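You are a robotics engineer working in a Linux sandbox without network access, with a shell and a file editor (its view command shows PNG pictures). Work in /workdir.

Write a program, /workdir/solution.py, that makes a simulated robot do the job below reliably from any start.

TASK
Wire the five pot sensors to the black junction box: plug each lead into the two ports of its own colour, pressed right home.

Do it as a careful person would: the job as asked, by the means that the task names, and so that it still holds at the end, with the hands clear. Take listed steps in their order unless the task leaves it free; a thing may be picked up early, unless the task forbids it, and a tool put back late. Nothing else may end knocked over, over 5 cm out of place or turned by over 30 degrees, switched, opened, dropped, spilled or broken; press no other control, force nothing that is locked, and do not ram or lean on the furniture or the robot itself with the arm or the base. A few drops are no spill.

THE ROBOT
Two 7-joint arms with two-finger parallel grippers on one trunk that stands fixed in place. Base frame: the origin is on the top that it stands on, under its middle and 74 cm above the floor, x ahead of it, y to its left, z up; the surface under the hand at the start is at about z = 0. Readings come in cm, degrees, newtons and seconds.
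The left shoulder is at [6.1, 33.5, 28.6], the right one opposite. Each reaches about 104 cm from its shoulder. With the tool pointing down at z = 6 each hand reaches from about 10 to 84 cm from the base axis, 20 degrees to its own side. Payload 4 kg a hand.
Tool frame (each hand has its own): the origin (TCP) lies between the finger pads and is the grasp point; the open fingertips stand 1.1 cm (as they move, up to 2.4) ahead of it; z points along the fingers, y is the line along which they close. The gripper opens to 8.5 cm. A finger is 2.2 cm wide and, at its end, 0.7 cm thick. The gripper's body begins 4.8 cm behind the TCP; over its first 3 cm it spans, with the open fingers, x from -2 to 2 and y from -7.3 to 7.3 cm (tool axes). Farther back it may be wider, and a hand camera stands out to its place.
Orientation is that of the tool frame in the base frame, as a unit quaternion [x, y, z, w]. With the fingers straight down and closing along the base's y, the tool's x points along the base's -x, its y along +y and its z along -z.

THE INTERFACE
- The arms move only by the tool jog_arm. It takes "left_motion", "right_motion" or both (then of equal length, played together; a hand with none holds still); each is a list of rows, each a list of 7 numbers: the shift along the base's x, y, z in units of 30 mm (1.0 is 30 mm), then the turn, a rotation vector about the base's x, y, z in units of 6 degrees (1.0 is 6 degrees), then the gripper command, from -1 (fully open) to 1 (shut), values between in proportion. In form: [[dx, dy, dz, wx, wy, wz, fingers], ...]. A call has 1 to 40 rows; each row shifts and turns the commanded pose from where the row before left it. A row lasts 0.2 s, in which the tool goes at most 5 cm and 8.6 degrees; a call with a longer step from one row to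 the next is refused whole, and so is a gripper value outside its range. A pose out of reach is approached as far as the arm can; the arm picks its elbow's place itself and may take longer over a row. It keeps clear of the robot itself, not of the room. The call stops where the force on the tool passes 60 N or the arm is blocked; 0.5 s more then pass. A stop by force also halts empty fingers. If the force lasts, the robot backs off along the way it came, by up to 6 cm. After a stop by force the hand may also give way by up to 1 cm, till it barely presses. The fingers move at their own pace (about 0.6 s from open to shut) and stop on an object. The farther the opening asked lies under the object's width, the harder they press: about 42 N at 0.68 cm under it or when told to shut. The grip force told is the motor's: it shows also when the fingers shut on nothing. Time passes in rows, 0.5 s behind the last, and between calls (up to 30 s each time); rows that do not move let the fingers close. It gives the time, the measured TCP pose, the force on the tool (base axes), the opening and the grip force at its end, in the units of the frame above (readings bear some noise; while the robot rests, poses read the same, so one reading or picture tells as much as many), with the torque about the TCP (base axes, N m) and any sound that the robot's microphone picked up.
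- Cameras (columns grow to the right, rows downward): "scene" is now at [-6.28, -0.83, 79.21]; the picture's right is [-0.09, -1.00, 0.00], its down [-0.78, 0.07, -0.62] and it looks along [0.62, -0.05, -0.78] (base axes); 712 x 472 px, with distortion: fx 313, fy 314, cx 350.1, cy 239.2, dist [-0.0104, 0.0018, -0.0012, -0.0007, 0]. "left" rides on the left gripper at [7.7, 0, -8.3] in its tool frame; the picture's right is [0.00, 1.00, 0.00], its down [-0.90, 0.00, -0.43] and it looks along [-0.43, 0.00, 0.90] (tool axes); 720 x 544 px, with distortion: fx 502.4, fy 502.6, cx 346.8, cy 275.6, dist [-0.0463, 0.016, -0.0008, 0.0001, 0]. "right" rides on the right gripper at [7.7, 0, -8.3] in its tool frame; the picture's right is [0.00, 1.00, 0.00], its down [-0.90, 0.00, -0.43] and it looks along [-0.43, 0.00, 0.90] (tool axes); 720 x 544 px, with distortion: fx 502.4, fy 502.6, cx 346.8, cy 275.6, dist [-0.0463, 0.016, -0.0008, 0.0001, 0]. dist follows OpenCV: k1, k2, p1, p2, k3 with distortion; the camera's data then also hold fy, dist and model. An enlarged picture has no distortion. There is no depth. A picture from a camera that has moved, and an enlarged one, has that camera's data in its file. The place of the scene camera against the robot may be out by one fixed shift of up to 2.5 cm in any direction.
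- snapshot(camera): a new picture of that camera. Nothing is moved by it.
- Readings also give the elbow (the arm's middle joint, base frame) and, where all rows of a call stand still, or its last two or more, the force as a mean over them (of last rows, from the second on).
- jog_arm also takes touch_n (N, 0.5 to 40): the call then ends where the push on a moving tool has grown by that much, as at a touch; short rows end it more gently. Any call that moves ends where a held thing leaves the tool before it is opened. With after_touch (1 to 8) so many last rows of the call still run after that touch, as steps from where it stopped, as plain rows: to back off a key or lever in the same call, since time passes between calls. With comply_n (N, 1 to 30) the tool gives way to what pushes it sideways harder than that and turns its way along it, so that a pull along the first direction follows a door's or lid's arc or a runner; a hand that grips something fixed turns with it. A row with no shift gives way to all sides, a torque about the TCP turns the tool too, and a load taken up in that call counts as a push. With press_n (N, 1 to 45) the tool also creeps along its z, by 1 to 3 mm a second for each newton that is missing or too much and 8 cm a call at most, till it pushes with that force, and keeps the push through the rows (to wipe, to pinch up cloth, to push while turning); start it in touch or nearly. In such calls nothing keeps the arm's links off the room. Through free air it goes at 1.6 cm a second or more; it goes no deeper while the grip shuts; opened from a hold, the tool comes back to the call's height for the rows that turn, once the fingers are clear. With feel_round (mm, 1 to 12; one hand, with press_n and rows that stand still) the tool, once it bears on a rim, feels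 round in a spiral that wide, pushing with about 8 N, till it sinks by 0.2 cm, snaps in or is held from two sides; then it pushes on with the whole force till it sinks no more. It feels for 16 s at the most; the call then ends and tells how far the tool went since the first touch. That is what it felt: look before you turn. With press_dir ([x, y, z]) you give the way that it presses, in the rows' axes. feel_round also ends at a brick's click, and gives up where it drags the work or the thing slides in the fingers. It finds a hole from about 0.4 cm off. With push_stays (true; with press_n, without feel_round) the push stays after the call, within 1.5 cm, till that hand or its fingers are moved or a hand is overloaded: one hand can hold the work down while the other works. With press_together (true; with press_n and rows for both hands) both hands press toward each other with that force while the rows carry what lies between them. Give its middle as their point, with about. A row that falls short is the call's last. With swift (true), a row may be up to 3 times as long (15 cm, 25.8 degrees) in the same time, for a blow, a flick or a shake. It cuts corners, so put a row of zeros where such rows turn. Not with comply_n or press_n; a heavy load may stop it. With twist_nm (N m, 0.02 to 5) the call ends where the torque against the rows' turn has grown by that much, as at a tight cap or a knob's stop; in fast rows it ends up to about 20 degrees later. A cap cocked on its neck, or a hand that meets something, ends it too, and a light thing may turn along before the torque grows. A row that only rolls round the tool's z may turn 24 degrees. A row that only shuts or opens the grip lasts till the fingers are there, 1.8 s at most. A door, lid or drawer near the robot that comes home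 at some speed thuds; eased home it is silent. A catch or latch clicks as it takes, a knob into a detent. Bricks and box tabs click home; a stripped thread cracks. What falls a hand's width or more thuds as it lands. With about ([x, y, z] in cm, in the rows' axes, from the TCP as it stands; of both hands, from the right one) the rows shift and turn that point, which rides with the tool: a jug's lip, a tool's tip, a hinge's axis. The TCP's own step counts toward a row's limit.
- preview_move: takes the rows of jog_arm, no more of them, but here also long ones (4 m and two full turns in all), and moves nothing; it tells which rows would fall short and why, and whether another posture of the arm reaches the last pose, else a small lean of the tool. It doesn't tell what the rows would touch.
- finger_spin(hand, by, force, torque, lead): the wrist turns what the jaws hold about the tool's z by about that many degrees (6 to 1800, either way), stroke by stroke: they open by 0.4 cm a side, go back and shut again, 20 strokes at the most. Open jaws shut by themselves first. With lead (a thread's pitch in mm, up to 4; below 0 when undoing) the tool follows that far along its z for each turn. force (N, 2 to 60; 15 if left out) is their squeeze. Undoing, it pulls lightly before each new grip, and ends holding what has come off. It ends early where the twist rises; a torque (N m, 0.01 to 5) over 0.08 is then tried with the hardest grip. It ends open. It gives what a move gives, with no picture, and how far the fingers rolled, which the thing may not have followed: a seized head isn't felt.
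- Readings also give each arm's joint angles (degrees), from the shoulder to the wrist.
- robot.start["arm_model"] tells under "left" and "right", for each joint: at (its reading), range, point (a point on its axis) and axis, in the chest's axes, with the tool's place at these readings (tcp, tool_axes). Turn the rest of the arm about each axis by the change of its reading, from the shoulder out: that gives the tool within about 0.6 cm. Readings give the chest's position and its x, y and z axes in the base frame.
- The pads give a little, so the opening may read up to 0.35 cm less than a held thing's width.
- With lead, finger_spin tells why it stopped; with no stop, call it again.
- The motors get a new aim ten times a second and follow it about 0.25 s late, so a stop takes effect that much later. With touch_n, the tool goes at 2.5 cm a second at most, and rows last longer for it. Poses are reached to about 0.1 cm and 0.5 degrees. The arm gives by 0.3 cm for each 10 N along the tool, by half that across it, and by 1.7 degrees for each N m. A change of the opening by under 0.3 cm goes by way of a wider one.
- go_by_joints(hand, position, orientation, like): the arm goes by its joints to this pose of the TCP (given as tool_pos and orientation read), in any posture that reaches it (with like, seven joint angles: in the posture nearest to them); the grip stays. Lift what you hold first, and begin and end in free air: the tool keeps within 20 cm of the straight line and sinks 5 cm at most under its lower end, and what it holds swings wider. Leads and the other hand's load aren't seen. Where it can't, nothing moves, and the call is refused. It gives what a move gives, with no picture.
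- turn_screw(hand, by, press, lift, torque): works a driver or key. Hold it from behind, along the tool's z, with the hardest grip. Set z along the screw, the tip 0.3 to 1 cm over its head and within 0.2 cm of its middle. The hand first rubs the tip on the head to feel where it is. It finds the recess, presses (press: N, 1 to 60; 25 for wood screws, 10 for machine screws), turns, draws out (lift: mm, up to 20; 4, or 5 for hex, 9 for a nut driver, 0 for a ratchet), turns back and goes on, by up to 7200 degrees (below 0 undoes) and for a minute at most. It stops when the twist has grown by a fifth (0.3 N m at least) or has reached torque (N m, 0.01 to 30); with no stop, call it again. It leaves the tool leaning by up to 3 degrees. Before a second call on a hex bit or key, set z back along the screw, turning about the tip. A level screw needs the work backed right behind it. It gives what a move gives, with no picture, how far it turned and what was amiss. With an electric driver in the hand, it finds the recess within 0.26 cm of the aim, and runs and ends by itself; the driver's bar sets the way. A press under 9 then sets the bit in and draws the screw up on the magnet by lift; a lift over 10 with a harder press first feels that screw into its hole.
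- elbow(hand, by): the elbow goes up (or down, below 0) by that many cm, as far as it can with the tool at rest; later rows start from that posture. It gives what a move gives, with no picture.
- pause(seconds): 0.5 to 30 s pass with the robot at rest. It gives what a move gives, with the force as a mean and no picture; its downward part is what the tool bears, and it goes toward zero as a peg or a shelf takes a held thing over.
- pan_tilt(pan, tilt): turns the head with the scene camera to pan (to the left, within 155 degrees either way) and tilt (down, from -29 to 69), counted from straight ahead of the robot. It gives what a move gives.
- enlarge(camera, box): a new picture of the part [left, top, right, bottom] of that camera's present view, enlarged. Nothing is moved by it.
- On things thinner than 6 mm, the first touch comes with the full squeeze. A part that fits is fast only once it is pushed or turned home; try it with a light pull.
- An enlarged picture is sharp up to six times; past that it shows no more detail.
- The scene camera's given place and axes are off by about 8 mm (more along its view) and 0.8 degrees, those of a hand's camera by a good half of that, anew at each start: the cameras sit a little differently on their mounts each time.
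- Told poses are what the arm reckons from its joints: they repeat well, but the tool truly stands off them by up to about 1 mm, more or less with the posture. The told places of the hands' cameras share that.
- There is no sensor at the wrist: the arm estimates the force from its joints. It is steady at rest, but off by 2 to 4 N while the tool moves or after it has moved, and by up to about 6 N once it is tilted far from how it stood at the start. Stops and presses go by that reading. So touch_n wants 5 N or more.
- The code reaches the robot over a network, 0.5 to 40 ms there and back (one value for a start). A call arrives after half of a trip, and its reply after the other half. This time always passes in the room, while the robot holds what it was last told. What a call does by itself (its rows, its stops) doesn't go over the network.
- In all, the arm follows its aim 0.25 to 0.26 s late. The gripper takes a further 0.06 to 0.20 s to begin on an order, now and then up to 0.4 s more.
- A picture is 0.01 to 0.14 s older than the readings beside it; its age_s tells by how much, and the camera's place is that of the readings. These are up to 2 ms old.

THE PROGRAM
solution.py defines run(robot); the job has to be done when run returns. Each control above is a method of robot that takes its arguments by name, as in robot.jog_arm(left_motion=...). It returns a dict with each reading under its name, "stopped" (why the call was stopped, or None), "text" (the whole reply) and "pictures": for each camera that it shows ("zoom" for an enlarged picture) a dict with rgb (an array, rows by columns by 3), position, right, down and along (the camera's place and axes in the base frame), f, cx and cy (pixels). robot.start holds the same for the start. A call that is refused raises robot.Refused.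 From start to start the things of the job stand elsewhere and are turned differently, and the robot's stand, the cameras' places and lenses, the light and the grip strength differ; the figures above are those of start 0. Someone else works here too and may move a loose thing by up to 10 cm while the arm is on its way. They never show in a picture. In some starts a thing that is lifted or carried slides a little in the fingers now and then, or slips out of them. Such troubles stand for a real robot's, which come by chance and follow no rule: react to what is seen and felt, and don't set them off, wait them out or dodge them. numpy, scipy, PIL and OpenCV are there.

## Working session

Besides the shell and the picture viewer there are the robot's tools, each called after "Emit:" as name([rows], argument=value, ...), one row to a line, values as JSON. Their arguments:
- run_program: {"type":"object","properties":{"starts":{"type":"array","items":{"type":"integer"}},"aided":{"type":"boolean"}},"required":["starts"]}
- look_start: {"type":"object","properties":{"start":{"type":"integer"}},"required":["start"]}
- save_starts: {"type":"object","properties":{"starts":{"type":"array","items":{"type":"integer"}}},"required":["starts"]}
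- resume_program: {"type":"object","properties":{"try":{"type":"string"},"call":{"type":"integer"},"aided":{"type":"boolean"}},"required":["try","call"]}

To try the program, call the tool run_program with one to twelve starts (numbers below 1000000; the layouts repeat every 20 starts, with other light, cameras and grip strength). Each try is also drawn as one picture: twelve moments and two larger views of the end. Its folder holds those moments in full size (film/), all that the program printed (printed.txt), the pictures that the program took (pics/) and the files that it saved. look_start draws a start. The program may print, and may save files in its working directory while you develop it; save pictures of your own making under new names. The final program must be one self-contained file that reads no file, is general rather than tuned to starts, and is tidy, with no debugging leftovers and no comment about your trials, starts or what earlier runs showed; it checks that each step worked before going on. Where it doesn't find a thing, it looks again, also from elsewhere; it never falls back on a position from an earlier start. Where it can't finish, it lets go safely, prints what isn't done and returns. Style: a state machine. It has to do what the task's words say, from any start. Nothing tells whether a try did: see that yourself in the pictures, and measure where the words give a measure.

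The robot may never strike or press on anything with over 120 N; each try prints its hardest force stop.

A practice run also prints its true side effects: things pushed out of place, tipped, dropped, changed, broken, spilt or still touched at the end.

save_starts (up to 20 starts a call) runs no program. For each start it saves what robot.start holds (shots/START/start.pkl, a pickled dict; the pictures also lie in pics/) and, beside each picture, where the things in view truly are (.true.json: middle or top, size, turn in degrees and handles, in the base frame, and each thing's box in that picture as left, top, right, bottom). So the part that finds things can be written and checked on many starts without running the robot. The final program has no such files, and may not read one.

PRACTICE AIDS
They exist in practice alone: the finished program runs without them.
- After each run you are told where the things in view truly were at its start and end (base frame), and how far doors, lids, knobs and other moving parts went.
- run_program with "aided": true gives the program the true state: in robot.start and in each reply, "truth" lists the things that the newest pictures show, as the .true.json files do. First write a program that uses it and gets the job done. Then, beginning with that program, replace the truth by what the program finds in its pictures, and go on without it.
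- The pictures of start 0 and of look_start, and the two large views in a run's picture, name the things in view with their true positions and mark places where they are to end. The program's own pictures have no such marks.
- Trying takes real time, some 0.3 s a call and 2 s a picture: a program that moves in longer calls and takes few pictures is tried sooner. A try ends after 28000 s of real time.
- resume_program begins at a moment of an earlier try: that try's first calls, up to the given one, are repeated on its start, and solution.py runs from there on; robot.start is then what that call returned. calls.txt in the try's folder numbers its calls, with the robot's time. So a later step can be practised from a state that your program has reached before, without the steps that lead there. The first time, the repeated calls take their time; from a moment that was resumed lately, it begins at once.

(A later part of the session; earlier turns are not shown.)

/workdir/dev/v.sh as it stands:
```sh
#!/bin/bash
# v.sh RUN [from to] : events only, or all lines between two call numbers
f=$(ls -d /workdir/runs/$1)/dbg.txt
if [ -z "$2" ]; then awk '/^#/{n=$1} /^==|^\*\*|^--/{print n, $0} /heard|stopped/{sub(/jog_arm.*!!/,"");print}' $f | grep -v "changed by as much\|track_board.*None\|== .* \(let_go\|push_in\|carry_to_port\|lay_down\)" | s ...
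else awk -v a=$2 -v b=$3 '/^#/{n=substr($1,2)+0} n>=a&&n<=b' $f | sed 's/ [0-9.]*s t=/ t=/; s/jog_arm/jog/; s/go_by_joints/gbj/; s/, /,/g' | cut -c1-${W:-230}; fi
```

```bash
cd /workdir; cat src/e_plug.py src/f_plan.py src/g_eyes.py; cat dev/dbg.py dev/wrap.py
```

```text
# --------------------------------------------------------------------------- plugs in pictures

TINTS = {"red": (0.90, -0.40, -0.50), "yellow": (0.82, 0.70, -1.52), "green": (-0.47, 0.74, -0.27),
         "blue": (-0.76, -0.10, 0.86), "white": (0.0, 0.0, 0.0)}
WOOD_TINT = np.float32([0.24, 0.04, -0.28])
BODY_RADIUS, BOOT_RADIUS, BODY_END, PIN_END = 0.73, 0.45, 1.3, 2.3


class Plug(NamedTuple):
    """The middle of a plug's body, and the direction in which its pin points."""
    centre: np.ndarray
    axis: np.ndarray

    @property
    def tip(self):
        return self.centre + PIN_END * self.axis

    def carried(self, pose):
        return Plug(pose[0] + pose[1] @ self.centre, pose[1] @ self.axis)

    def seen_from(self, pose):
        return Plug(pose[1].T @ (self.centre - pose[0]), pose[1].T @ self.axis)


def ramp(values, low, high):
    return np.clip((values - low) / (high - low), 0, 1).astype(np.float32)


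class Sight:
    """A view sorted into what has one lead's colour and what is as black as a plug's boot."""

    def __init__(self, view, colour, white):
        self.view, self.colour = view, colour
        self.rgb = cv2.GaussianBlur(view.rgb.astype(np.float32), (0, 0), 0.7)
        hue, bright = tint(self.rgb) - white, self.rgb.max(2)
        level = np.percentile(bright[::8, ::8], 70)
        self.black = 1 - ramp(bright / level, 0.3, 0.55)
        self.wood = 1 - ramp(np.linalg.norm(hue - WOOD_TINT, axis=2), 0.14, 0.22)
        if colour == "white":
            self.coloured = (1 - ramp(np.linalg.norm(hue, axis=2), 0.10, 0.26)) * ramp(bright / level, 0.4, 0.8)
        else:
            strength = np.linalg.norm(TINTS[colour])
            along = hue @ unit(TINTS[colour])
            across = np.sqrt(np.maximum((hue ** 2).sum(2) - along ** 2, 0))
            if colour == "green":  # light off the table turns it olive
                across = np.maximum(across - 0.4, 0)
            self.coloured = ramp((along - 1.5 * across) / strength ** 2, 0.16, 0.36)

    def add_pale(self):
        """A white plug that stands is lit by the table and takes its colour, but stays paler than the wood round it."""
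        small = cv2.resize(self.view.rgb, None, fx=0.25, fy=0.25, interpolation=cv2.INTER_AREA)
        ground = cv2.resize(cv2.medianBlur(small, 61), tuple(self.view.size)).astype(np.float32)
        rgb = cv2.GaussianBlur(self.rgb, (0, 0), 1.2)
        paler = (tint(ground) - tint(rgb)) @ unit(WOOD_TINT)
        shade = np.minimum(np.abs(np.log((rgb.max(2) + 1) / (ground.max(2) + 1))), 0.3)
        self.coloured = np.maximum(self.coloured, ramp(paler + 0.12 * shade, 0.04, 0.08) * (1 - self.black))

    def likeness(self, centres, axes):
        """How much the picture looks like a plug at each of these places: about 1 where it is one."""
        side = unit(np.cross(axes, centres - self.view.position))

        def mean(layer, along, across):
            s, w = np.array([(s, w) for s in along for w in across]).T[:, :, None]
            return self.view.sample(centres[:, None] + s * axes[:, None] + w * side[:, None], layer).mean(1)

        return (0.7 * mean(self.coloured, (-1.05, -0.5, 0, 0.5, 1.05), (-0.5, 0, 0.5))
                - 0.3 * mean(self.coloured, (-1, 0, 1), (-1.05, 1.05))
                - 0.2 * mean(self.coloured, (1.85, -1.9), (-0.55, 0.55))
                + 0.3 * mean(self.black, (-1.75, -2.0), (-0.1, 0.1))
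                + 0.1 * mean(self.coloured, (-2.7, -3.0), (0,)))

    def blobs(self, z):
        """Points at height z behind those patches of the colour that are thick enough and lie amid wood."""
        depth = cv2.distanceTransform((self.coloured > 0.5).astype(np.uint8), cv2.DIST_L2, 5)
        rows, columns = np.nonzero((depth > 2) & (depth >= ndimage.maximum_filter(depth, 9)))
        order = np.argsort(-depth[rows, columns])[:400]
        points = []
        for row, column in zip(rows[order], columns[order]):
            point = self.view.on_level(np.array([column, row]), z)
            if (point is not None and 0.33 < depth[row, column] / self.view.scale(point) < 1.6
                    and all(np.linalg.norm(point - other) > 1.0 for other in points)
                    and self.view.sample(point + 2.6 * ring(24), self.wood).mean() > 0.4):
                points.append(point)
        return points

    def best_near(self, point, axes, offsets):
        centres = np.repeat(point + offsets, len(axes), axis=0)
        axes = np.tile(axes, (len(offsets), 1))
        likeness = self.likeness(centres, axes)
        return float(likeness.max()), Plug(centres[likeness.argmax()], axes[likeness.argmax()])

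    def plugs(self, z, axes, wanted, least=0.8):
        """Plugs with their middles at height z and their pins along one of the axes, the likeliest first."""
        offsets = level_grid((-0.75, -0.75), (0.8, 0.8), 0.25, 0).reshape(-1, 3)
        found = [self.best_near(point, axes, offsets) for point in self.blobs(z) if wanted(point)]
        plugs = []
        for likeness, plug in sorted(found, key=lambda option: -option[0]):
            if (likeness > least and self.view.shows(plug.centre + np.outer([-2.6, 2.6], plug.axis)).all()
                    and all(np.linalg.norm(plug.centre - other.centre) > 1.3 for other in plugs)):
                plugs.append(plug)
        return plugs

    def lying(self, wanted):
        fits = [fit_plug([self], plug, lying_flat) for plug in self.plugs(0.7, ring(36), wanted)]
        return [plug for plug, share in fits if share > 0.45][:2]

    def standing(self, spot):
        """The likeliest plug that stands on its pin near the spot, or None."""
        if self.colour == "white":
            self.add_pale()
        axes = unit(level_grid((-0.45, -0.45), (0.5, 0.5), 0.15, -1).reshape(-1, 3))
        for plug in self.plugs(PIN_END, axes, lambda point: np.linalg.norm(point - spot) < 12, 0.65)[:1]:
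            return fit_plug([self], plug, lambda p: [p.tip[2] / 0.05, *p.axis[:2] / 0.3])[0]
        return None

    def lag(self, plug):
        """How far behind that place along its axis a plug shows, by the foot of its black boot; None if it does not."""
        side = unit(np.cross(plug.axis, plug.centre - self.view.position))
        lags = np.arange(-1.6, 2.0, 0.02)
        foot = plug.centre - np.outer(BODY_END + lags, plug.axis) + BOOT_RADIUS * np.cross(plug.axis, side)
        strip = foot[:, None] + np.outer((-0.12, 0, 0.12), side)
        bright = np.log(self.view.sample(strip, self.rgb).max(-1) + 8).mean(1)
        coloured = self.view.sample(strip, self.coloured).mean(1)
        places = np.arange(45, len(lags) - 25)
        step = np.array([bright[i - 8:i].mean() - (bright[i + 1:i + 9].mean() + bright[i + 1:i + 25].mean()) / 2
                         for i in places])
        body = np.array([coloured[i - 45:i - 2].mean() for i in places])
        best = np.argmax(step * body)
        return float(lags[places[best]]) if step[best] > 0.4 and body[best] > 0.5 else None

    def clutter(self, plug):
        """How much else lies where the fingers come down beside a lying plug, or across the plug itself."""
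        side = np.cross(plug.axis, UP)
        patch = lambda across: np.array([plug.centre + s * plug.axis + w * side
                                         for s in np.linspace(-1.2, 1.2, 13) for w in across])
        other = np.clip(1 - self.wood - self.black, 0, 1)
        beside = self.view.sample(patch(np.outer([-1, 1], np.arange(1.1, 2.4, 0.15)).ravel()), other).mean()
        return float(2 * beside + 1 - self.view.sample(patch((-0.3, 0, 0.3)), self.coloured).mean())

    def edges(self, plug, reach):
        """Points of the plug's outline, the outline's normals in the picture, and where the edge shows."""
        points, outward, on_boot = outline(plug, self.view.position)
        pixels = self.view.project(points)
        normals = unit(self.view.project(points + 0.05 * outward) - pixels)
        scale = self.view.scale(plug.centre)
        steps = np.linspace(-1, 1, 61) * (reach + 0.12) * scale
        where = pixels[:, None] + steps[:, None] * normals[:, None]
        profile = np.where(on_boot[:, None], pick_out(self.black, where), pick_out(self.coloured, where))
        width = max(int(round(0.12 * scale / (steps[1] - steps[0]))), 2)
        fall = ndimage.correlate1d(profile, np.r_[np.ones(width), 0, -np.ones(width)] / width, mode="nearest")
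        peak = (fall * (1 - 0.3 * np.abs(steps / steps[-1]))).argmax(1)
        clear = (fall[np.arange(len(peak)), peak] > 0.3) & self.view.shows(points)
        fine = steps[peak, None] + np.linspace(-1, 1, 17) * max(0.07 * scale, 3)
        change = (np.diff(pick_out(self.rgb, pixels[:, None] + fine[..., None] * normals[:, None]), axis=1) ** 2).sum(2)
        along = ((fine[:, 1:] + fine[:, :-1]) / 2 * change).sum(1) / (change.sum(1) + 1e-9)
        return points[clear], normals[clear], (pixels + along[:, None] * normals)[clear], len(points)


def outline(plug, eye):
    """Points on a plug's outline as seen from `eye`, their outward directions, and which lie on the boot."""
    ray = plug.centre - eye
    side = unit(np.cross(plug.axis, ray))
    away = np.cross(side, plug.axis)
    marks = [(s * plug.axis + w * BODY_RADIUS * side, w * side, 0) for s in np.linspace(-1.1, 1.1, 9) for w in (-1, 1)]
    for rim in (BODY_END * plug.axis, -BODY_END * plug.axis):
        faces_camera = (ray + rim) @ rim < 0
        for angle in np.radians((-60, -50, -42, 42, 50, 60) if faces_camera else np.arange(-54, 55, 12)):
            out = np.sin(angle) * side + np.cos(angle) * away * (1 if faces_camera else -1)
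            normal = np.cross(np.cross(plug.axis, out), ray)
            marks.append((rim + (BODY_RADIUS - 0.04) * out, unit(normal * np.sign(normal @ rim)), 0))
    marks += [(s * plug.axis + w * (0.645 + 0.15 * s) * side, w * side, 1)
              for s in (-1.75, -1.9, -2.05, -2.2) for w in (-1, 1)]
    offsets, outward, on_boot = map(np.array, zip(*marks))
    return plug.centre + offsets, outward, on_boot


def fit_plug(sights, plug, prior, reaches=(0.45, 0.25, 0.12)):
    """Fit a plug's outline to the sights. `prior` gives further misfits, in standard deviations.
    Returns the plug and the least share of its outline that a sight bears out."""
    for reach in reaches:
        edges = [sight.edges(plug, reach) for sight in sights]
        square = np.linalg.svd(plug.axis[None])[2][1:]

        def moved(x):
            R = turn(x[3:] @ square)
            return Plug(plug.centre + x[:3], R @ plug.axis), R

        def gaps(x):
            new, R = moved(x)
            return [((sight.view.project(new.centre + (points - plug.centre) @ R.T) - seen) * normals).sum(1)
                    / sight.view.scale(plug.centre) for sight, (points, normals, seen, _) in zip(sights, edges)]

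        def misfit(x):
            gap = np.concatenate(gaps(x)) / 0.04
            return np.r_[np.sign(gap) * np.sqrt(np.log1p(gap ** 2)), prior(moved(x)[0]), x / 3]

        x = least_squares(misfit, np.zeros(5), method="lm", max_nfev=120).x
        share = min((np.abs(gap) < 0.09).sum() / edge[3] for gap, edge in zip(gaps(x), edges))
        plug = moved(x)[0]
    return plug, share


def lying_flat(plug):
    return [(plug.centre[2] - 0.7) / 0.05, plug.axis[2] / 0.03]


# --------------------------------------------------------------------------- keeping clear

HAND_BALLS = np.array([  # x, y, z in the tool frame, and radius
    [0, 2.0, 1.2, 1.2], [0, -2.0, 1.2, 1.2], [0, 3.0, -2.2, 2.0], [0, -3.0, -2.2, 2.0],
    [0, 4.6, -6.5, 2.2], [0, -4.6, -6.5, 2.2], [-1, 0, -10.5, 4.8], [8.2, 0, -10.4, 2.8],
    [5, 2.2, -16.2, 3.8], [5, -2.2, -16.2, 3.8], [0, 0, -19, 4.6], [0, 0, -25, 4.6], [0, 0, -31, 5.3]])
TRUNK_BALLS = np.array([[-1.0, 0, z, 4.5] for z in range(4, 70, 6)] + [[-6.0, 0, 79, 9.0]])
SWIVELS = (0, 15, -15, 30, -30, 45, -45)
ARCH_HEIGHT, TETHER = 13.0, 34.0


class Trouble(Exception):
    """A step did not come off."""


class Planner(Rig):
    """Moves that keep the arms off the wall, the table, the board and each other."""

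    def __init__(self, robot):
        super().__init__(robot)
        self.wall, self.board, self.clutter = -np.inf, None, 0.0

    def balls(self, hand, q):
        """The arm as a chain of balls: the hand's first, those near the shoulder last."""
        p, R, points, _ = self.arm[hand].chain(q)
        share = np.linspace(0, 1, 7)[1:, None]
        centres = np.vstack([p + HAND_BALLS[:, :3] @ R.T, points[5] + share * (points[3] - points[5]),
                             points[3] + share * (points[1] - points[3]), points[0]])
        return centres, np.r_[HAND_BALLS[:, 3], [5.0] * 5, [6.0] * 4, [5.5] * 4]

    def gaps(self, hand, q, other):
        """Free space from the arm to the wall, the table, the board, the trunk and the other arm's balls."""
        centres, radii = self.balls(hand, q)
        between = lambda c, r: (np.linalg.norm(centres[:, None] - c, axis=-1) - radii[:, None] - r).min()
        return np.array([(centres[:, 1] - radii).min() - self.wall, (centres[:, 2] - radii).min(),
                         (self.board.distance(centres) - radii).min(),
                         between(TRUNK_BALLS[:, :3], TRUNK_BALLS[:, 3]), between(*other) if other else np.inf])

    def other_balls(self, hand):
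        return self.balls(OTHER[hand], self.joints(OTHER[hand]))

    def posture(self, hand, pose, other=None, swivels=SWIVELS):
        """The cost and the angles of the best posture for a pose; the cost is infinite if none is clear."""
        best = (np.inf, None)
        for swivel in swivels:
            q = self.arm[hand].posture(pose, swivel) if abs(swivel) / 15 < best[0] else None
            if q is None:
                continue
            gaps, margin = self.gaps(hand, q, other), self.arm[hand].margin(q)
            if margin < 4 or np.any(gaps < [0.7, -0.3, 0.3, 0.5, 1.0]):
                continue
            straight_wrist = max(32 - abs(np.degrees(q[5])), 0)
            cost = (abs(swivel) / 15 + max(20 - margin, 0) / 3 + straight_wrist / 3
                    + np.maximum([4, 0, 2, 4, 7] - gaps, 0).sum())
            best = min(best, (cost, q), key=lambda option: option[0])
        return best

    def _leg_cost(self, hand, a, b, other, floor, anchor):
        """Seconds for a move by the joints, plus a charge for passing close to things or pulling a lead taut."""
        degrees = np.degrees(np.abs(b - a).max())
        shares = np.linspace(0, 1, int(degrees / 5) + 3)[:, None]
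        postures = a + shares * (b - a)
        gaps = np.array([self.gaps(hand, q, other) for q in postures])
        least = np.minimum([3.0, floor, 3.0, 1.0, 3.0], np.minimum(gaps[0], gaps[-1]) - 0.3)
        path = np.array([self.arm[hand].chain(q)[0] for q in postures])
        excess = np.maximum(least - gaps.min(0), 0).sum()
        if anchor is not None:
            excess += max(np.linalg.norm(path - anchor, axis=1).max() - TETHER, 0)
        stray = np.linalg.norm(path - path[0] - shares * (path[-1] - path[0]), axis=1).max()
        sag = min(path[0, 2], path[-1, 2]) - path[:, 2].min()
        brushes = np.mean(self.board.distance(path, self.clutter) < 4)
        return 1 + degrees / 20 * (1 + 2 * brushes) + 100 * excess + 3 * max(stray - 15, sag - 3.5, 0)

    def route(self, hand, pose, floor, swivels, anchor):
        """Postures that lead to a pose with the hand at least `floor` over the table on the way."""
        other, start = self.other_balls(hand), self.joints(hand)
        goal = self.posture(hand, pose, other, swivels)[1]
        if goal is None:
            raise Trouble(f"the {hand} hand cannot reach {np.round(pose[0])}")
        best = (self._leg_cost(hand, start, goal, other, floor, anchor), [goal])
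        if best[0] > 1.5 + np.degrees(np.abs(goal - start).max()) / 20:
            here, height = self.pose(hand), max(floor + 3, ARCH_HEIGHT + 9)
            home = np.array([33.0, 24.0 * SIDE[hand], max(height, 28)])
            stations = [(np.r_[p[:2], max(p[2], height)], R) for p, R in (here, blend(here, pose, 0.5), pose)]
            stations += [(home, R) for R in (here[1], pose[1])]
            first, middle, last, home_first, home_last = [self.posture(hand, s, other)[1] for s in stations]
            for vias in ([first], [middle], [last], [home_first], [home_last], [first, last], [first, middle, last],
                         [first, home_last], [home_first, last], [home_first, home_last]):
                if all(q is not None for q in vias):
                    way = [start, *vias, goal]
                    cost = sum(self._leg_cost(hand, a, b, other, floor, anchor) for a, b in zip(way, way[1:]))
                    best = min(best, (cost, way[1:]), key=lambda option: option[0])
        if best[0] > 150:
            raise Trouble(f"the {hand} hand has no clear way to {np.round(pose[0])}")
        return best[1]

    def glide(self, ways, **options):
        stopped = self.move(ways, **options)
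        if stopped:
            raise Trouble(f"the move was stopped: {stopped}")

    def travel(self, hand, pose, floor=8.0, swivels=SWIVELS, anchor=None):
        """Go to a pose in a sound posture; `anchor` is where the far end of a lead in this hand is fixed."""
        here = self.pose(hand)
        if np.linalg.norm(pose[0] - here[0]) < 8 and np.linalg.norm(rotvec(pose[1] @ here[1].T)) < np.radians(15):
            return self.glide({hand: [pose]})
        route = self.route(hand, pose, floor, swivels, anchor)
        for q in route:
            station = pose if q is route[-1] else self.arm[hand].chain(q)[:2]
            try:
                stopped = self.go_by_joints(hand, station, q)
            except self.robot.Refused:
                stopped = self.move({hand: [station]})
            if stopped:
                raise Trouble(f"the {hand} hand was stopped: {stopped}")


# --------------------------------------------------------------------------- looking

class Eyes:
    """The cameras, with what is known of how they sit on their mounts."""

    def __init__(self, rig):
        self.rig = rig
        self.mounts = {camera: np.zeros(6) for camera in (*HANDS, "scene")}
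        self.first = {camera: View(picture, camera, np.zeros(6))
                      for camera, picture in rig.robot.start["pictures"].items()}
        self.discs, self.white, self.in_tool = [], {}, {}
        for hand in HANDS:
            p, R = rig.pose(hand)
            self.in_tool[hand] = R.T @ (self.first[hand].position - p), R.T @ self.first[hand].axes

    def snapshot(self, camera):
        return View(self.rig.call("snapshot", camera=camera)["pictures"][camera], camera, self.mounts[camera])

    def expected(self, hand, pose):
        """The hand's camera as it stands at that pose of the tool."""
        offset, axes = self.in_tool[hand]
        right, down, along = (pose[1] @ axes).T
        return View(dict(self.first[hand].picture, position=pose[0] + pose[1] @ offset,
                         right=right, down=down, along=along), hand, self.mounts[hand])

    def close_up(self, hand, point, radius):
        """An enlarged picture of what lies within `radius` of a point."""
        view = self.expected(hand, self.rig.pose(hand))
        half = min(radius * view.scale(point) / view.size[1], 0.49) * view.size
        middle = np.clip(view.project(point), half + 1, view.size - half - 1)
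        box = [int(v) for v in (*(middle - half), *(middle + half))]
        return View(self.rig.call("enlarge", camera=hand, box=box)["pictures"]["zoom"], hand, self.mounts[hand])

    def aimed(self, hand, axes, point, distance):
        """The pose with these axes in which the point shows, clear of the fingers, at that distance."""
        offset, camera = self.in_tool[hand]
        return point - axes @ (offset + distance * camera @ unit([0, -0.12, 1])), axes

    def sight(self, view, colour):
        return Sight(view.mounted(self.mounts[view.camera]), colour, self.white[view.camera])

    def note_discs(self, view, board):
        """Keep where the ports' discs show in a view, and their tints."""
        for i, port in enumerate(board.ports):
            centre = disc_centre(view, port, 0.7)
            if centre is not None:
                hue = np.median(tint(view.sample(centre + ring(24))), axis=0)
                self.discs.append((view, i, view.project(centre), hue))

    def calibrate(self, hand, board):
        """Fit the cameras' mounts and the board's place to the discs noted so far; returns the board."""
        if sum(view.camera == hand for view, *_ in self.discs) < 14:
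            raise Trouble(f"too few ports show in the {hand} hand's pictures")

        def misfit(x):
            ports, mounts = Board(*x[:3]).ports, dict(zip(HANDS, (x[3:9], x[9:])))
            views = {view: view.mounted(mounts[view.camera]) for view in {view for view, *_ in self.discs}}
            gaps = [views[view].project(ports[i]) - pixel for view, i, pixel, _ in self.discs]
            return np.r_[np.ravel(gaps), x[3:] * np.tile([1, 1, 1, 60, 60, 60], 2)]

        start = np.r_[board.origin[:2], board.yaw, self.mounts["left"], self.mounts["right"]]
        fit = least_squares(misfit, start, loss="soft_l1", x_scale="jac")
        if np.median(np.abs(fit.fun)) > 2.5:
            raise Trouble("the pictures of the board disagree")
        self.mounts.update(left=fit.x[3:9], right=fit.x[9:])
        return Board(*fit.x[:3])

    def name_ports(self):
        """Each port's colour; the white discs also give each camera's white."""
        boldest = [max((hue for _, i, _, hue in self.discs if i == port), key=np.linalg.norm, default=None)
                   for port in range(len(PORTS))]
        if any(hue is None for hue in boldest):
            raise Trouble("a port was not seen")
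        names = []
        for row in (np.array(boldest[:5]), np.array(boldest[5:])):
            hues = row - min(row, key=np.linalg.norm)
            misfit = np.linalg.norm(hues[:, None] - 0.8 * np.array(list(TINTS.values())), axis=-1)
            names += [list(TINTS)[k] for k in linear_sum_assignment(misfit)[1]]
        for hand in HANDS:
            whites = [hue for view, i, _, hue in self.discs if view.camera == hand and names[i] == "white"]
            if not whites:
                raise Trouble(f"the {hand} camera saw no white port")
            self.white[hand] = np.median(whites, axis=0).astype(np.float32)
        return names


import pickle, time
np.set_printoptions(precision=2, suppress=True, linewidth=170)
LOG=[]; BASE=0
def note(*a):
    with open('dbg.txt','a') as f: print(*a,file=f)
_call=Rig.call
def _logged(self,control,**k):
    t=time.time(); r=_call(self,control,**k); LOG.append((control,k,r))
    s=f"#{len(LOG)+BASE} {control} {time.time()-t:.1f}s"
    if 'left_tool_pos' in r:
        s+=f" t={r['time']}"
        for h in HANDS:
            if h+'_motion' in k or k.get('hand')==h:
                s+=f" {h[0].upper()}{r[h+'_tool_pos']} F{r[h+'_wrist_force']} w{r[h+'_width']}/{r[h+'_finger_force']} J{[round(v) for v in r[h+'_joint angles']]}"
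        extra=[l for l in r['text'].split('\n') if not l.startswith(('time','left_','right_','chest','head pan','left joints','right joints','stops so'))]
        if extra: s+=' !! '+' | '.join(extra)
    note(s); return r
Rig.call=_logged
def dump(robot):
    for _,_,r in LOG:
        for p in r.get('pictures',{}).values():
            if 'rgb' in p: p['png']=cv2.imencode('.png',p['rgb'][:,:,::-1])[1].tobytes(); del p['rgb']
    pickle.dump((robot.start,LOG),open('log.pkl','wb'))
def truth(name):
    for _,_,r in LOG[::-1]:
        if r.get('truth'): return [t for t in r['truth'] if t['name']==name]


import traceback, functools, base64, zlib
def _short(v):
    if isinstance(v,Plug): return f"Plug({v.centre},{v.axis})"
    if isinstance(v,(list,tuple)): return '['+', '.join(_short(x) for x in v)+']'
    if callable(v): return v.__name__
    if isinstance(v,(float,np.floating)): return f"{v:.2f}"
    return str(v)
def _truths(J,c=None):
    t=truth(f"{c or J.colour} plug") or []
    return ' '.join(f"{p['centre']}t{p.get('tilt')}" for p in t)
def enc(v):
    if isinstance(v,Plug): return ('@P',v.centre,v.axis)
    if isinstance(v,Board): return ('@B',*v.origin[:2],v.yaw)
    if isinstance(v,Counter): return ('@C',{(k.__name__ if callable(k) else k):n for k,n in v.items()})
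    if isinstance(v,dict): return {k:enc(x) for k,x in v.items()}
    if isinstance(v,list): return [enc(x) for x in v]
    if isinstance(v,set): return set(v)
    return v
def dec(v):
    if isinstance(v,tuple) and v and isinstance(v[0],str) and v[0][0]=='@':
        return Plug(*v[1:]) if v[0]=='@P' else Board(*v[1:]) if v[0]=='@B' else Counter(v[1])
    if isinstance(v,dict): return {k:dec(x) for k,x in v.items()}
    if isinstance(v,list): return [dec(x) for x in v]
    return v
STATES=[]
def _snap(J,name):
    STATES.append((len(LOG)+BASE,name,pickle.dumps(enc(dict(job={k:v for k,v in J.__dict__.items() if k not in('rig','eyes')},
      rig={k:v for k,v in J.rig.__dict__.items() if k not in('robot','reading','arm')},
      eyes={k:v for k,v in J.eyes.__dict__.items() if k not in('rig','first','discs')})))))
def _traced(name,state):
    f=getattr(Job,name)
    @functools.wraps(f)
    def g(self,*a,**k):
        if state:
            if self.rig.reading.get('time',0)>CAP: raise RuntimeError('time cap')
            note(f"== {self.colour} {name} held={ {h:_short(p) for h,p in self.held.items() if p} }"); _snap(self,name)
        try: r=f(self,*a,**k)
        except Exception as x:
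            note(f"** {name} raised {type(x).__name__}: {x}"); raise
        if not state:
            c=[x for x in a if isinstance(x,str) and x in TINTS]
            note(f"-- {name}{[x for x in a if isinstance(x,str)]} -> {_short(r)} TRUTH {_truths(self,*c)}")
        return r
    setattr(Job,name,g)
for _n in 'survey search pick_up hand_over lay_down carry_to_port push_in let_go unplug recover finish inspect set_down'.split():
    if hasattr(Job,_n): _traced(_n,True)
for _n in 'standing_plug line_up plug_lag sweep_port track_board rock'.split():
    if hasattr(Job,_n): _traced(_n,False)
_th=Job.let_go
def let_go(self):
    h=self.holders()[0]; note(f"-- tip {self.tip_height(h):.2f}"); return _th(self)
Job.let_go=let_go
LIMIT=None
RESUME=None
CAP=1050
import os,re
START=int((re.findall(r'start(\d+)',os.getcwd()) or [-1])[-1]); note(os.getcwd(),START)
FIRST={}
_next=Job.next_lead
def next_lead(self):
    if LIMIT and len(self.seated)>=2*LIMIT: self.colour=None; return self.finish if self.inspections else self.inspect
    for c in FIRST.get(START,[]):
        if not all((c,h) in self.seated for h in HANDS) and self.troubles.get(c,0)<3: self.colour=c; self.missed=[]; return self.decide
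    return _next(self)
Job.next_lead=next_lead
class _Proxy:
    def __init__(s,robot,start): s._r=robot; s.start=start
    def __getattr__(s,k): return getattr(s._r,k)
def run(robot):
    global BASE
    if RESUME:
        start,BASE,name,blob=pickle.loads(zlib.decompress(base64.b64decode(RESUME)))
        for p in start['pictures'].values(): p['rgb']=np.zeros(p['rgb'],np.uint8)
        now=robot.start; robot=_Proxy(robot,start); J=Job(robot); d=dec(pickle.loads(blob))
        J.__dict__.update(d['job']); J.rig.__dict__.update(d['rig']); J.eyes.__dict__.update(d['eyes']); J.failures.clear()
        if 'left_tool_pos' in now: J.rig.reading=now
        else: J.rig.reading=start['_reading']
        survey=J.survey
        def first(): J.survey=survey; return getattr(J,name)
        J.survey=first
    else: J=Job(robot)
    try: J.run()
    except Exception: print(traceback.format_exc()[-400:])
    finally:
        dump(robot); b=J.rig.board; pickle.dump(STATES,open('states.pkl','wb'))
        pickle.dump(dict(mounts=J.eyes.mounts,white=J.eyes.white,board=b and (*b.origin[:2],b.yaw),wall=J.rig.wall,names=J.names,stands=J.stands,base=BASE),open('cal.pkl','wb'))
```

```bash
cd /workdir; ls runs | tail -9; dev/v.sh 015_start130; echo; dev/v.sh 015_start134 | head -50; cat dev/load.py
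```

```text
014_start109
015_start120
015_start122
015_start123
015_start126
015_start127
015_start130
015_start131
015_start134
 None survey
#30 ** survey raised Trouble: the right hand cannot reach [ 50. -17. 33.]
#30 None recover
#33 None survey
#35 ** survey raised Trouble: the right hand cannot reach [ 36. -24. 28.]
#35 None recover
#38 None survey
#40 ** survey raised Trouble: the right hand cannot reach [ 36. -24. 28.]
#40 None recover
#43 None finish
#44 ** finish raised Trouble: the right hand cannot reach [ 36. -24. 30.]

 None survey
#34 green pick_up
#42 green hand_over
#51 standing_plug[left] -> Plug([32.38 -3.47 2.25],[ 0.13 -0.15 -0.98]) T [38.5,-5.0,36.7]t105 [32.4,-3.5,2.2]t11
#60 green hand_over
#69 standing_plug[right] -> Plug([31.14 15.86 2.24],[ 0.17 -0.16 -0.97]) T [30.9,15.6,2.5]t16 [31.9,20.9,33.5]t37
#75 stopped in row 8 (right hand): the force on the tool passed its limit at 183 N (the readings are from after the stop); the commanded pose is now the measured one
#75 ** carry_to_port raised Trouble: the move was stopped: stopped in row 8 (right hand): the force on the tool passed its limit at 183 N (the readings are from after the stop); the commande
** carry_to_port raised Trouble: the move was stopped: stopped in row 8 (right hand): the force on the tool passed its limit at 183 N (the readings are from after the stop); the commanded po
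#75 green recover
#79 green hand_over
#89 standing_plug[right] -> None T [31.7,16.6,2.2]t15 [31.9,20.9,33.4]t41
#96 standing_plug[right] -> Plug([31.72 16.58 2.25],[-0.14 -0.14 -0.98]) T [31.8,16.5,2.2]t14 [31.9,20.9,33.0]t41
#99 ** hand_over raised Trouble: the right hand does not hold the plug alone
#99 green recover
#104 green hand_over
#114 standing_plug[right] -> Plug([31.88 16.28 2.15],[-0.21 -0.28 -0.93]) T [31.8,16.1,2.2]t15 [31.9,20.9,33.4]t41
#117 ** hand_over raised Trouble: the right hand does not hold the plug alone
#117 green recover
#121 go_by_joints 12.8s t=270.2 R[32.98,-23.97,28.01] F[-0.2,-0.2,0.0] w0.0/0.0 J[16,-1,-2,113,0,68,162] !! heard: thud
#122 green set_down
#126 green pick_up
#126 green search
#133 green pick_up
#141 green hand_over
#150 standing_plug[right] -> None T [35.2,15.1,1.9]t35 [38.3,17.9,36.7]t105
#157 standing_plug[right] -> Plug([35.19 15.19 1.9 ],[-0.3 0.48 -0.82]) T [35.2,15.1,1.9]t35 [38.2,18.0,36.2]t105
#164 standing_plug[right] -> None T [35.1,15.3,2.0]t31 [38.2,17.9,37.1]t106
#171 standing_plug[right] -> Plug([35.18 15.17 1.89],[-0.29 0.49 -0.82]) T [35.2,15.1,1.9]t35 [38.2,17.9,36.6]t105
#178 standing_plug[right] -> Plug([34.98 15.41 2.06],[-0.23 0.38 -0.89]) T [35.0,15.4,2.1]t27 [38.2,17.9,37.4]t105
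#181 ** hand_over raised Trouble: the right hand does not hold the plug alone
#181 green recover
#186 green hand_over
#196 standing_plug[right] -> Plug([36. 13.69 2.02],[-0.26 0.41 -0.88]) T [36.0,13.6,2.0]t29 [38.2,17.9,36.6]t105
#199 ** hand_over raised Trouble: the right hand does not hold the plug alone
#199 green recover
#204 green set_down
#208 green pick_up
#208 green search
#213 green pick_up
#221 green hand_over
#230 standing_plug[right] -> None T [38.4,17.9,36.6]t104 [31.9,19.4,1.6]t47
#237 standing_plug[right] -> Plug([32.01 15.14 1.5 ],[ 0.22 0.73 -0.65]) T [38.4,18.0,36.2]t104 [32.0,15.0,1.6]t49
#244 standing_plug[right] -> Plug([32.05 15.42 1.75],[ 0.18 0.62 -0.76]) T [38.4,18.0,37.0]t104 [32.1,15.3,1.8]t39
#251 standing_plug[right] -> None T [38.4,18.0,37.8]t104 [32.8,15.9,2.2]t35
#258 standing_plug[right] -> Plug([32.65 15.93 2.27],[ 0.15 0.57 -0.81]) T [38.4,18.0,37.4]t104 [32.8,15.9,2.2]t35
#259 ** hand_over raised Trouble: the free plug does not stand still on its pin
#259 green recover
#263 green hand_over
#273 standing_plug[right] -> Plug([32.81 15.74 1.61],[ 0.18 0.69 -0.7 ]) T [38.4,17.9,36.6]t104 [32.8,15.6,1.7]t45
import glob,pickle,json,sys,time
for _f in sorted(glob.glob('/workdir/src/*.py')): exec(compile(open(_f).read(),_f,'exec'))
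np.set_printoptions(precision=2, suppress=True, linewidth=170)
def shot(i):
    return pickle.load(open(f'/workdir/shots/{i}/start.pkl','rb')), json.load(open(f'/workdir/shots/{i}/pics/000_scene.true.json'))['things']
def named(T,n): return [t for t in T if t['name']==n]
def tile(ims,cols,path='/workdir/view/a.png',w=None):
    if w: ims=[cv2.resize(i,(w,int(i.shape[0]*w/i.shape[1])),interpolation=cv2.INTER_AREA) for i in ims]
    h=max(i.shape[0] for i in ims); W=max(i.shape[1] for i in ims); ims=[np.pad(i,((0,h-i.shape[0]),(0,W-i.shape[1]),(0,0))) for i in ims]
    while len(ims)%cols: ims.append(np.zeros_like(ims[0]))
    cv2.imwrite(path,np.vstack([np.hstack(ims[i:i+cols]) for i in range(0,len(ims),cols)])[:,:,::-1])
def runlog(d):
    """-> start, [(n,control,args,reply)], {n:(camera,picture)}"""
    s,L=pickle.load(open(glob.glob(f'/workdir/runs/{d}')[0]+'/log.pkl','rb')); P={}
    for n,(c,k,r) in enumerate(L,1):
        for p in r.get('pictures',{}).values():
            if 'png' in p: p['rgb']=cv2.imdecode(np.frombuffer(p['png'],np.uint8),1)[:,:,::-1].copy(); P[n]=(k.get('camera'),p)
    return s,[(n,)+x for n,x in enumerate(L,1)],P
def label(im,t):
    im=np.ascontiguousarray(im); cv2.putText(im,str(t),(4,22),0,.8,(255,255,0),2); return im
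import os
def replay(d):
    """Job with calibration of that run; at(n) sets readings to those after call n and returns its view"""
    s,L,P=runlog(d)
    class R: start=s; Refused=KeyError
    J=Job(R); f=glob.glob(f'/workdir/runs/{d}')[0]+'/cal.pkl'
    if not os.path.exists(f):
        V=[View(P[n][1],P[n][0],np.zeros(6)) for n in sorted(P) if P[n][0]!='scene' and L[n-1][1]=='snapshot']
        V=[v for v in V if v.camera=='left'][:3]+[v for v in V if v.camera=='right'][:3]
        b,t=J.eyes.calibrate(V); names=J.eyes.name_ports(t)
        pickle.dump(dict(mounts=J.eyes.mounts,white=J.eyes.white,board=(*b.origin[:2],b.yaw),wall=-70,names=names,stands={}),open(f,'wb'))
    c=pickle.load(open(f,'rb')); J.eyes.mounts=c['mounts']; J.eyes.white=c['white']; J.rig.board=Board(*c['board']); J.rig.wall=c['wall']; J.names=c['names']; J.stands=c['stands']
    def at(n):
        J.rig.reading=[r for m,_,_,r in L[:n] if 'left_tool_pos' in r][-1]
        if n in P: return View(P[n][1],P[n][0],J.eyes.mounts[P[n][0]])
    return J,L,at
def true_plugs(L,n,col): return [t for t in L[n-1][3].get('truth',[]) if t['name']==col+' plug']
def draw(view,plug,im=None,c=(255,0,255)):
    im=np.ascontiguousarray(view.rgb.copy()) if im is None else im
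    for p in view.project(np.vstack([outline(plug,view.position)[0],plug.tip])): cv2.circle(im,tuple(int(round(v*8)) for v in p),10,c,-1,cv2.LINE_AA,3)
    return im
```

```bash
cd /workdir; W=260 dev/v.sh 015_start134 52 76; ls runs/015_start134 runs/015_start134/film
```

```text
#52 jog t=115.9 L[32.52,0.69,7.77] F[-0.1,-2.5,-0.4] w4.03/0.0 J[11,39,-15,134,-101,32,6]
#53 jog t=117.6 L[32.32,-2.64,4.01] F[-1.2,-0.8,-0.5] w4.03/0.0 J[19,46,-12,132,-116,34,17]
#54 jog t=118.7 L[32.33,-2.64,4.02] F[-1.0,-0.7,0.0] w1.49/23.0 J[19,46,-12,132,-116,34,17]
#55 jog t=121.5 L[33.27,5.71,13.0] F[0.7,-2.5,0.9] w1.49/23.1 J[22,25,1,125,-52,39,-53]
#56 gbj t=125.7 L[30.94,10.0,16.95] F[0.8,0.9,-2.3] w1.49/23.6 J[46,15,4,118,-1,47,-121]
== green lay_down held={'left': 'Plug([ 0.58 -0.    1.86],[ 0.57 -0.    0.82])','right': 'Plug([0.01 0.   2.28],[-0.97 -0.   -0.24])'}
#57 jog t=129.2 L[33.09,43.0,9.98] F[0.4,0.5,0.5] w1.49/22.6 J[-4,19,21,132,-14,31,-79] R[28.75,16.53,4.71] F[-0.2,0.0,1.1] w1.39/22.9 J[64,48,-2,84,2,48,98]
#58 jog t=130.3 R[28.95,16.6,3.22] F[-1.8,-3.3,10.0] w1.39/23.3 J[64,50,-2,84,2,46,99]
#59 jog t=131.8 R[28.97,16.57,3.22] F[0.0,-0.5,0.9] w3.99/0.0 J[64,50,-2,84,2,46,98]
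#60 jog t=133.4 R[28.77,8.59,15.26] F[0.1,0.6,1.6] w3.99/0.1 J[60,31,-2,94,2,54,102]
== green hand_over held={'left': 'Plug([ 0.58 -0.    1.86],[ 0.57 -0.    0.82])'}
#61 gbj t=138.0 R[24.12,10.19,12.97] F[0.3,-1.6,-0.3] w3.99/0.0 J[58,28,-29,123,80,33,68]
#62 jog t=142.5 L[31.67,20.31,37.6] F[0.6,-0.3,-2.2] w1.49/22.4 J[28,-4,2,97,0,86,-106]
#63 jog t=143.4 L[31.76,20.34,36.85] F[0.3,-1.0,-1.5] w1.49/23.0 J[28,-4,2,99,0,85,-106]
#64 jog t=146.5 L[31.79,20.4,35.37] F[-0.1,-0.1,0.3] w1.49/22.7 J[28,-3,2,101,0,82,-106]
#65 enlarge 1.8s
#66 jog t=147.8 R[31.27,7.25,10.75] F[0.6,-1.7,-1.1] w3.99/0.1 J[47,32,-28,130,113,32,46]
#67 enlarge 1.3s
#68 jog t=149.2 R[28.71,13.4,8.3] F[-0.1,-1.0,-0.9] w3.99/0.1 J[56,39,-27,122,106,36,48]
#69 enlarge 1.1s
-- standing_plug['right'] -> Plug([31.14 15.86  2.24],[ 0.17 -0.16 -0.97]) TRUTH [30.9,15.6,2.5]t16 [31.9,20.9,33.5]t37
#70 jog t=150.6 R[27.5,14.53,7.99] F[0.5,-1.1,-1.0] w3.99/0.1 J[68,44,-24,114,90,50,62]
#71 jog t=152.3 R[30.44,15.89,4.1] F[0.7,-1.1,0.2] w3.99/0.1 J[66,49,-22,111,97,48,59]
#72 jog t=153.2 R[30.36,15.87,4.09] F[0.9,-1.8,-0.9] w1.39/23.1 J[66,49,-22,112,98,47,59]
#73 jog t=154.8 R[24.11,10.22,13.06] F[0.8,-0.7,-0.8] w1.39/22.8 J[55,29,-32,123,81,34,68]
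#74 gbj t=159.7 R[30.99,3.01,17.01] F[-0.1,-1.2,-0.6] w1.39/22.7 J[57,26,2,100,-1,54,126]
== green carry_to_port held={'left': 'Plug([ 0.58 -0.    1.86],[ 0.57 -0.    0.82])','right': 'Plug([ 0.68 -0.    1.89],[0.57 0.   0.82])'}
#75 jog t=161.6 L[48.84,18.63,26.64] F[0.2,-0.3,-2.5] w1.45/22.6 J[12,18,12,99,-31,64,-82] R[34.5,4.88,20.8] F[2.4,-2.2,0.3] w0.0/0.0 J[46,23,-2,97,-9,53,136] !! stopped in row 8 (right hand): the force on the tool passed its limit at 183 N (the readings are f
** carry_to_port raised Trouble: the move was stopped: stopped in row 8 (right hand): the force on the tool passed its limit at 183 N (the readings are from after the stop); the commanded pose is now the measured one
== green recover held={'left': 'Plug([ 0.58 -0.    1.86],[ 0.57 -0.    0.82])','right': 'Plug([ 0.68 -0.    1.89],[0.57 0.   0.82])'}
#76 pause t=163.1
runs/015_start134:
cal.pkl
calls.txt
dbg.txt
film
film.png
log.pkl
pics
printed.txt
solution.py
states.pkl

runs/015_start134/film:
00_0s.png
01_38s.png
02_72s.png
03_122s.png
04_174s.png
05_247s.png
06_358s.png
07_500s.png
08_686s.png
09_803s.png
10_943s.png
11_1056s.png
```

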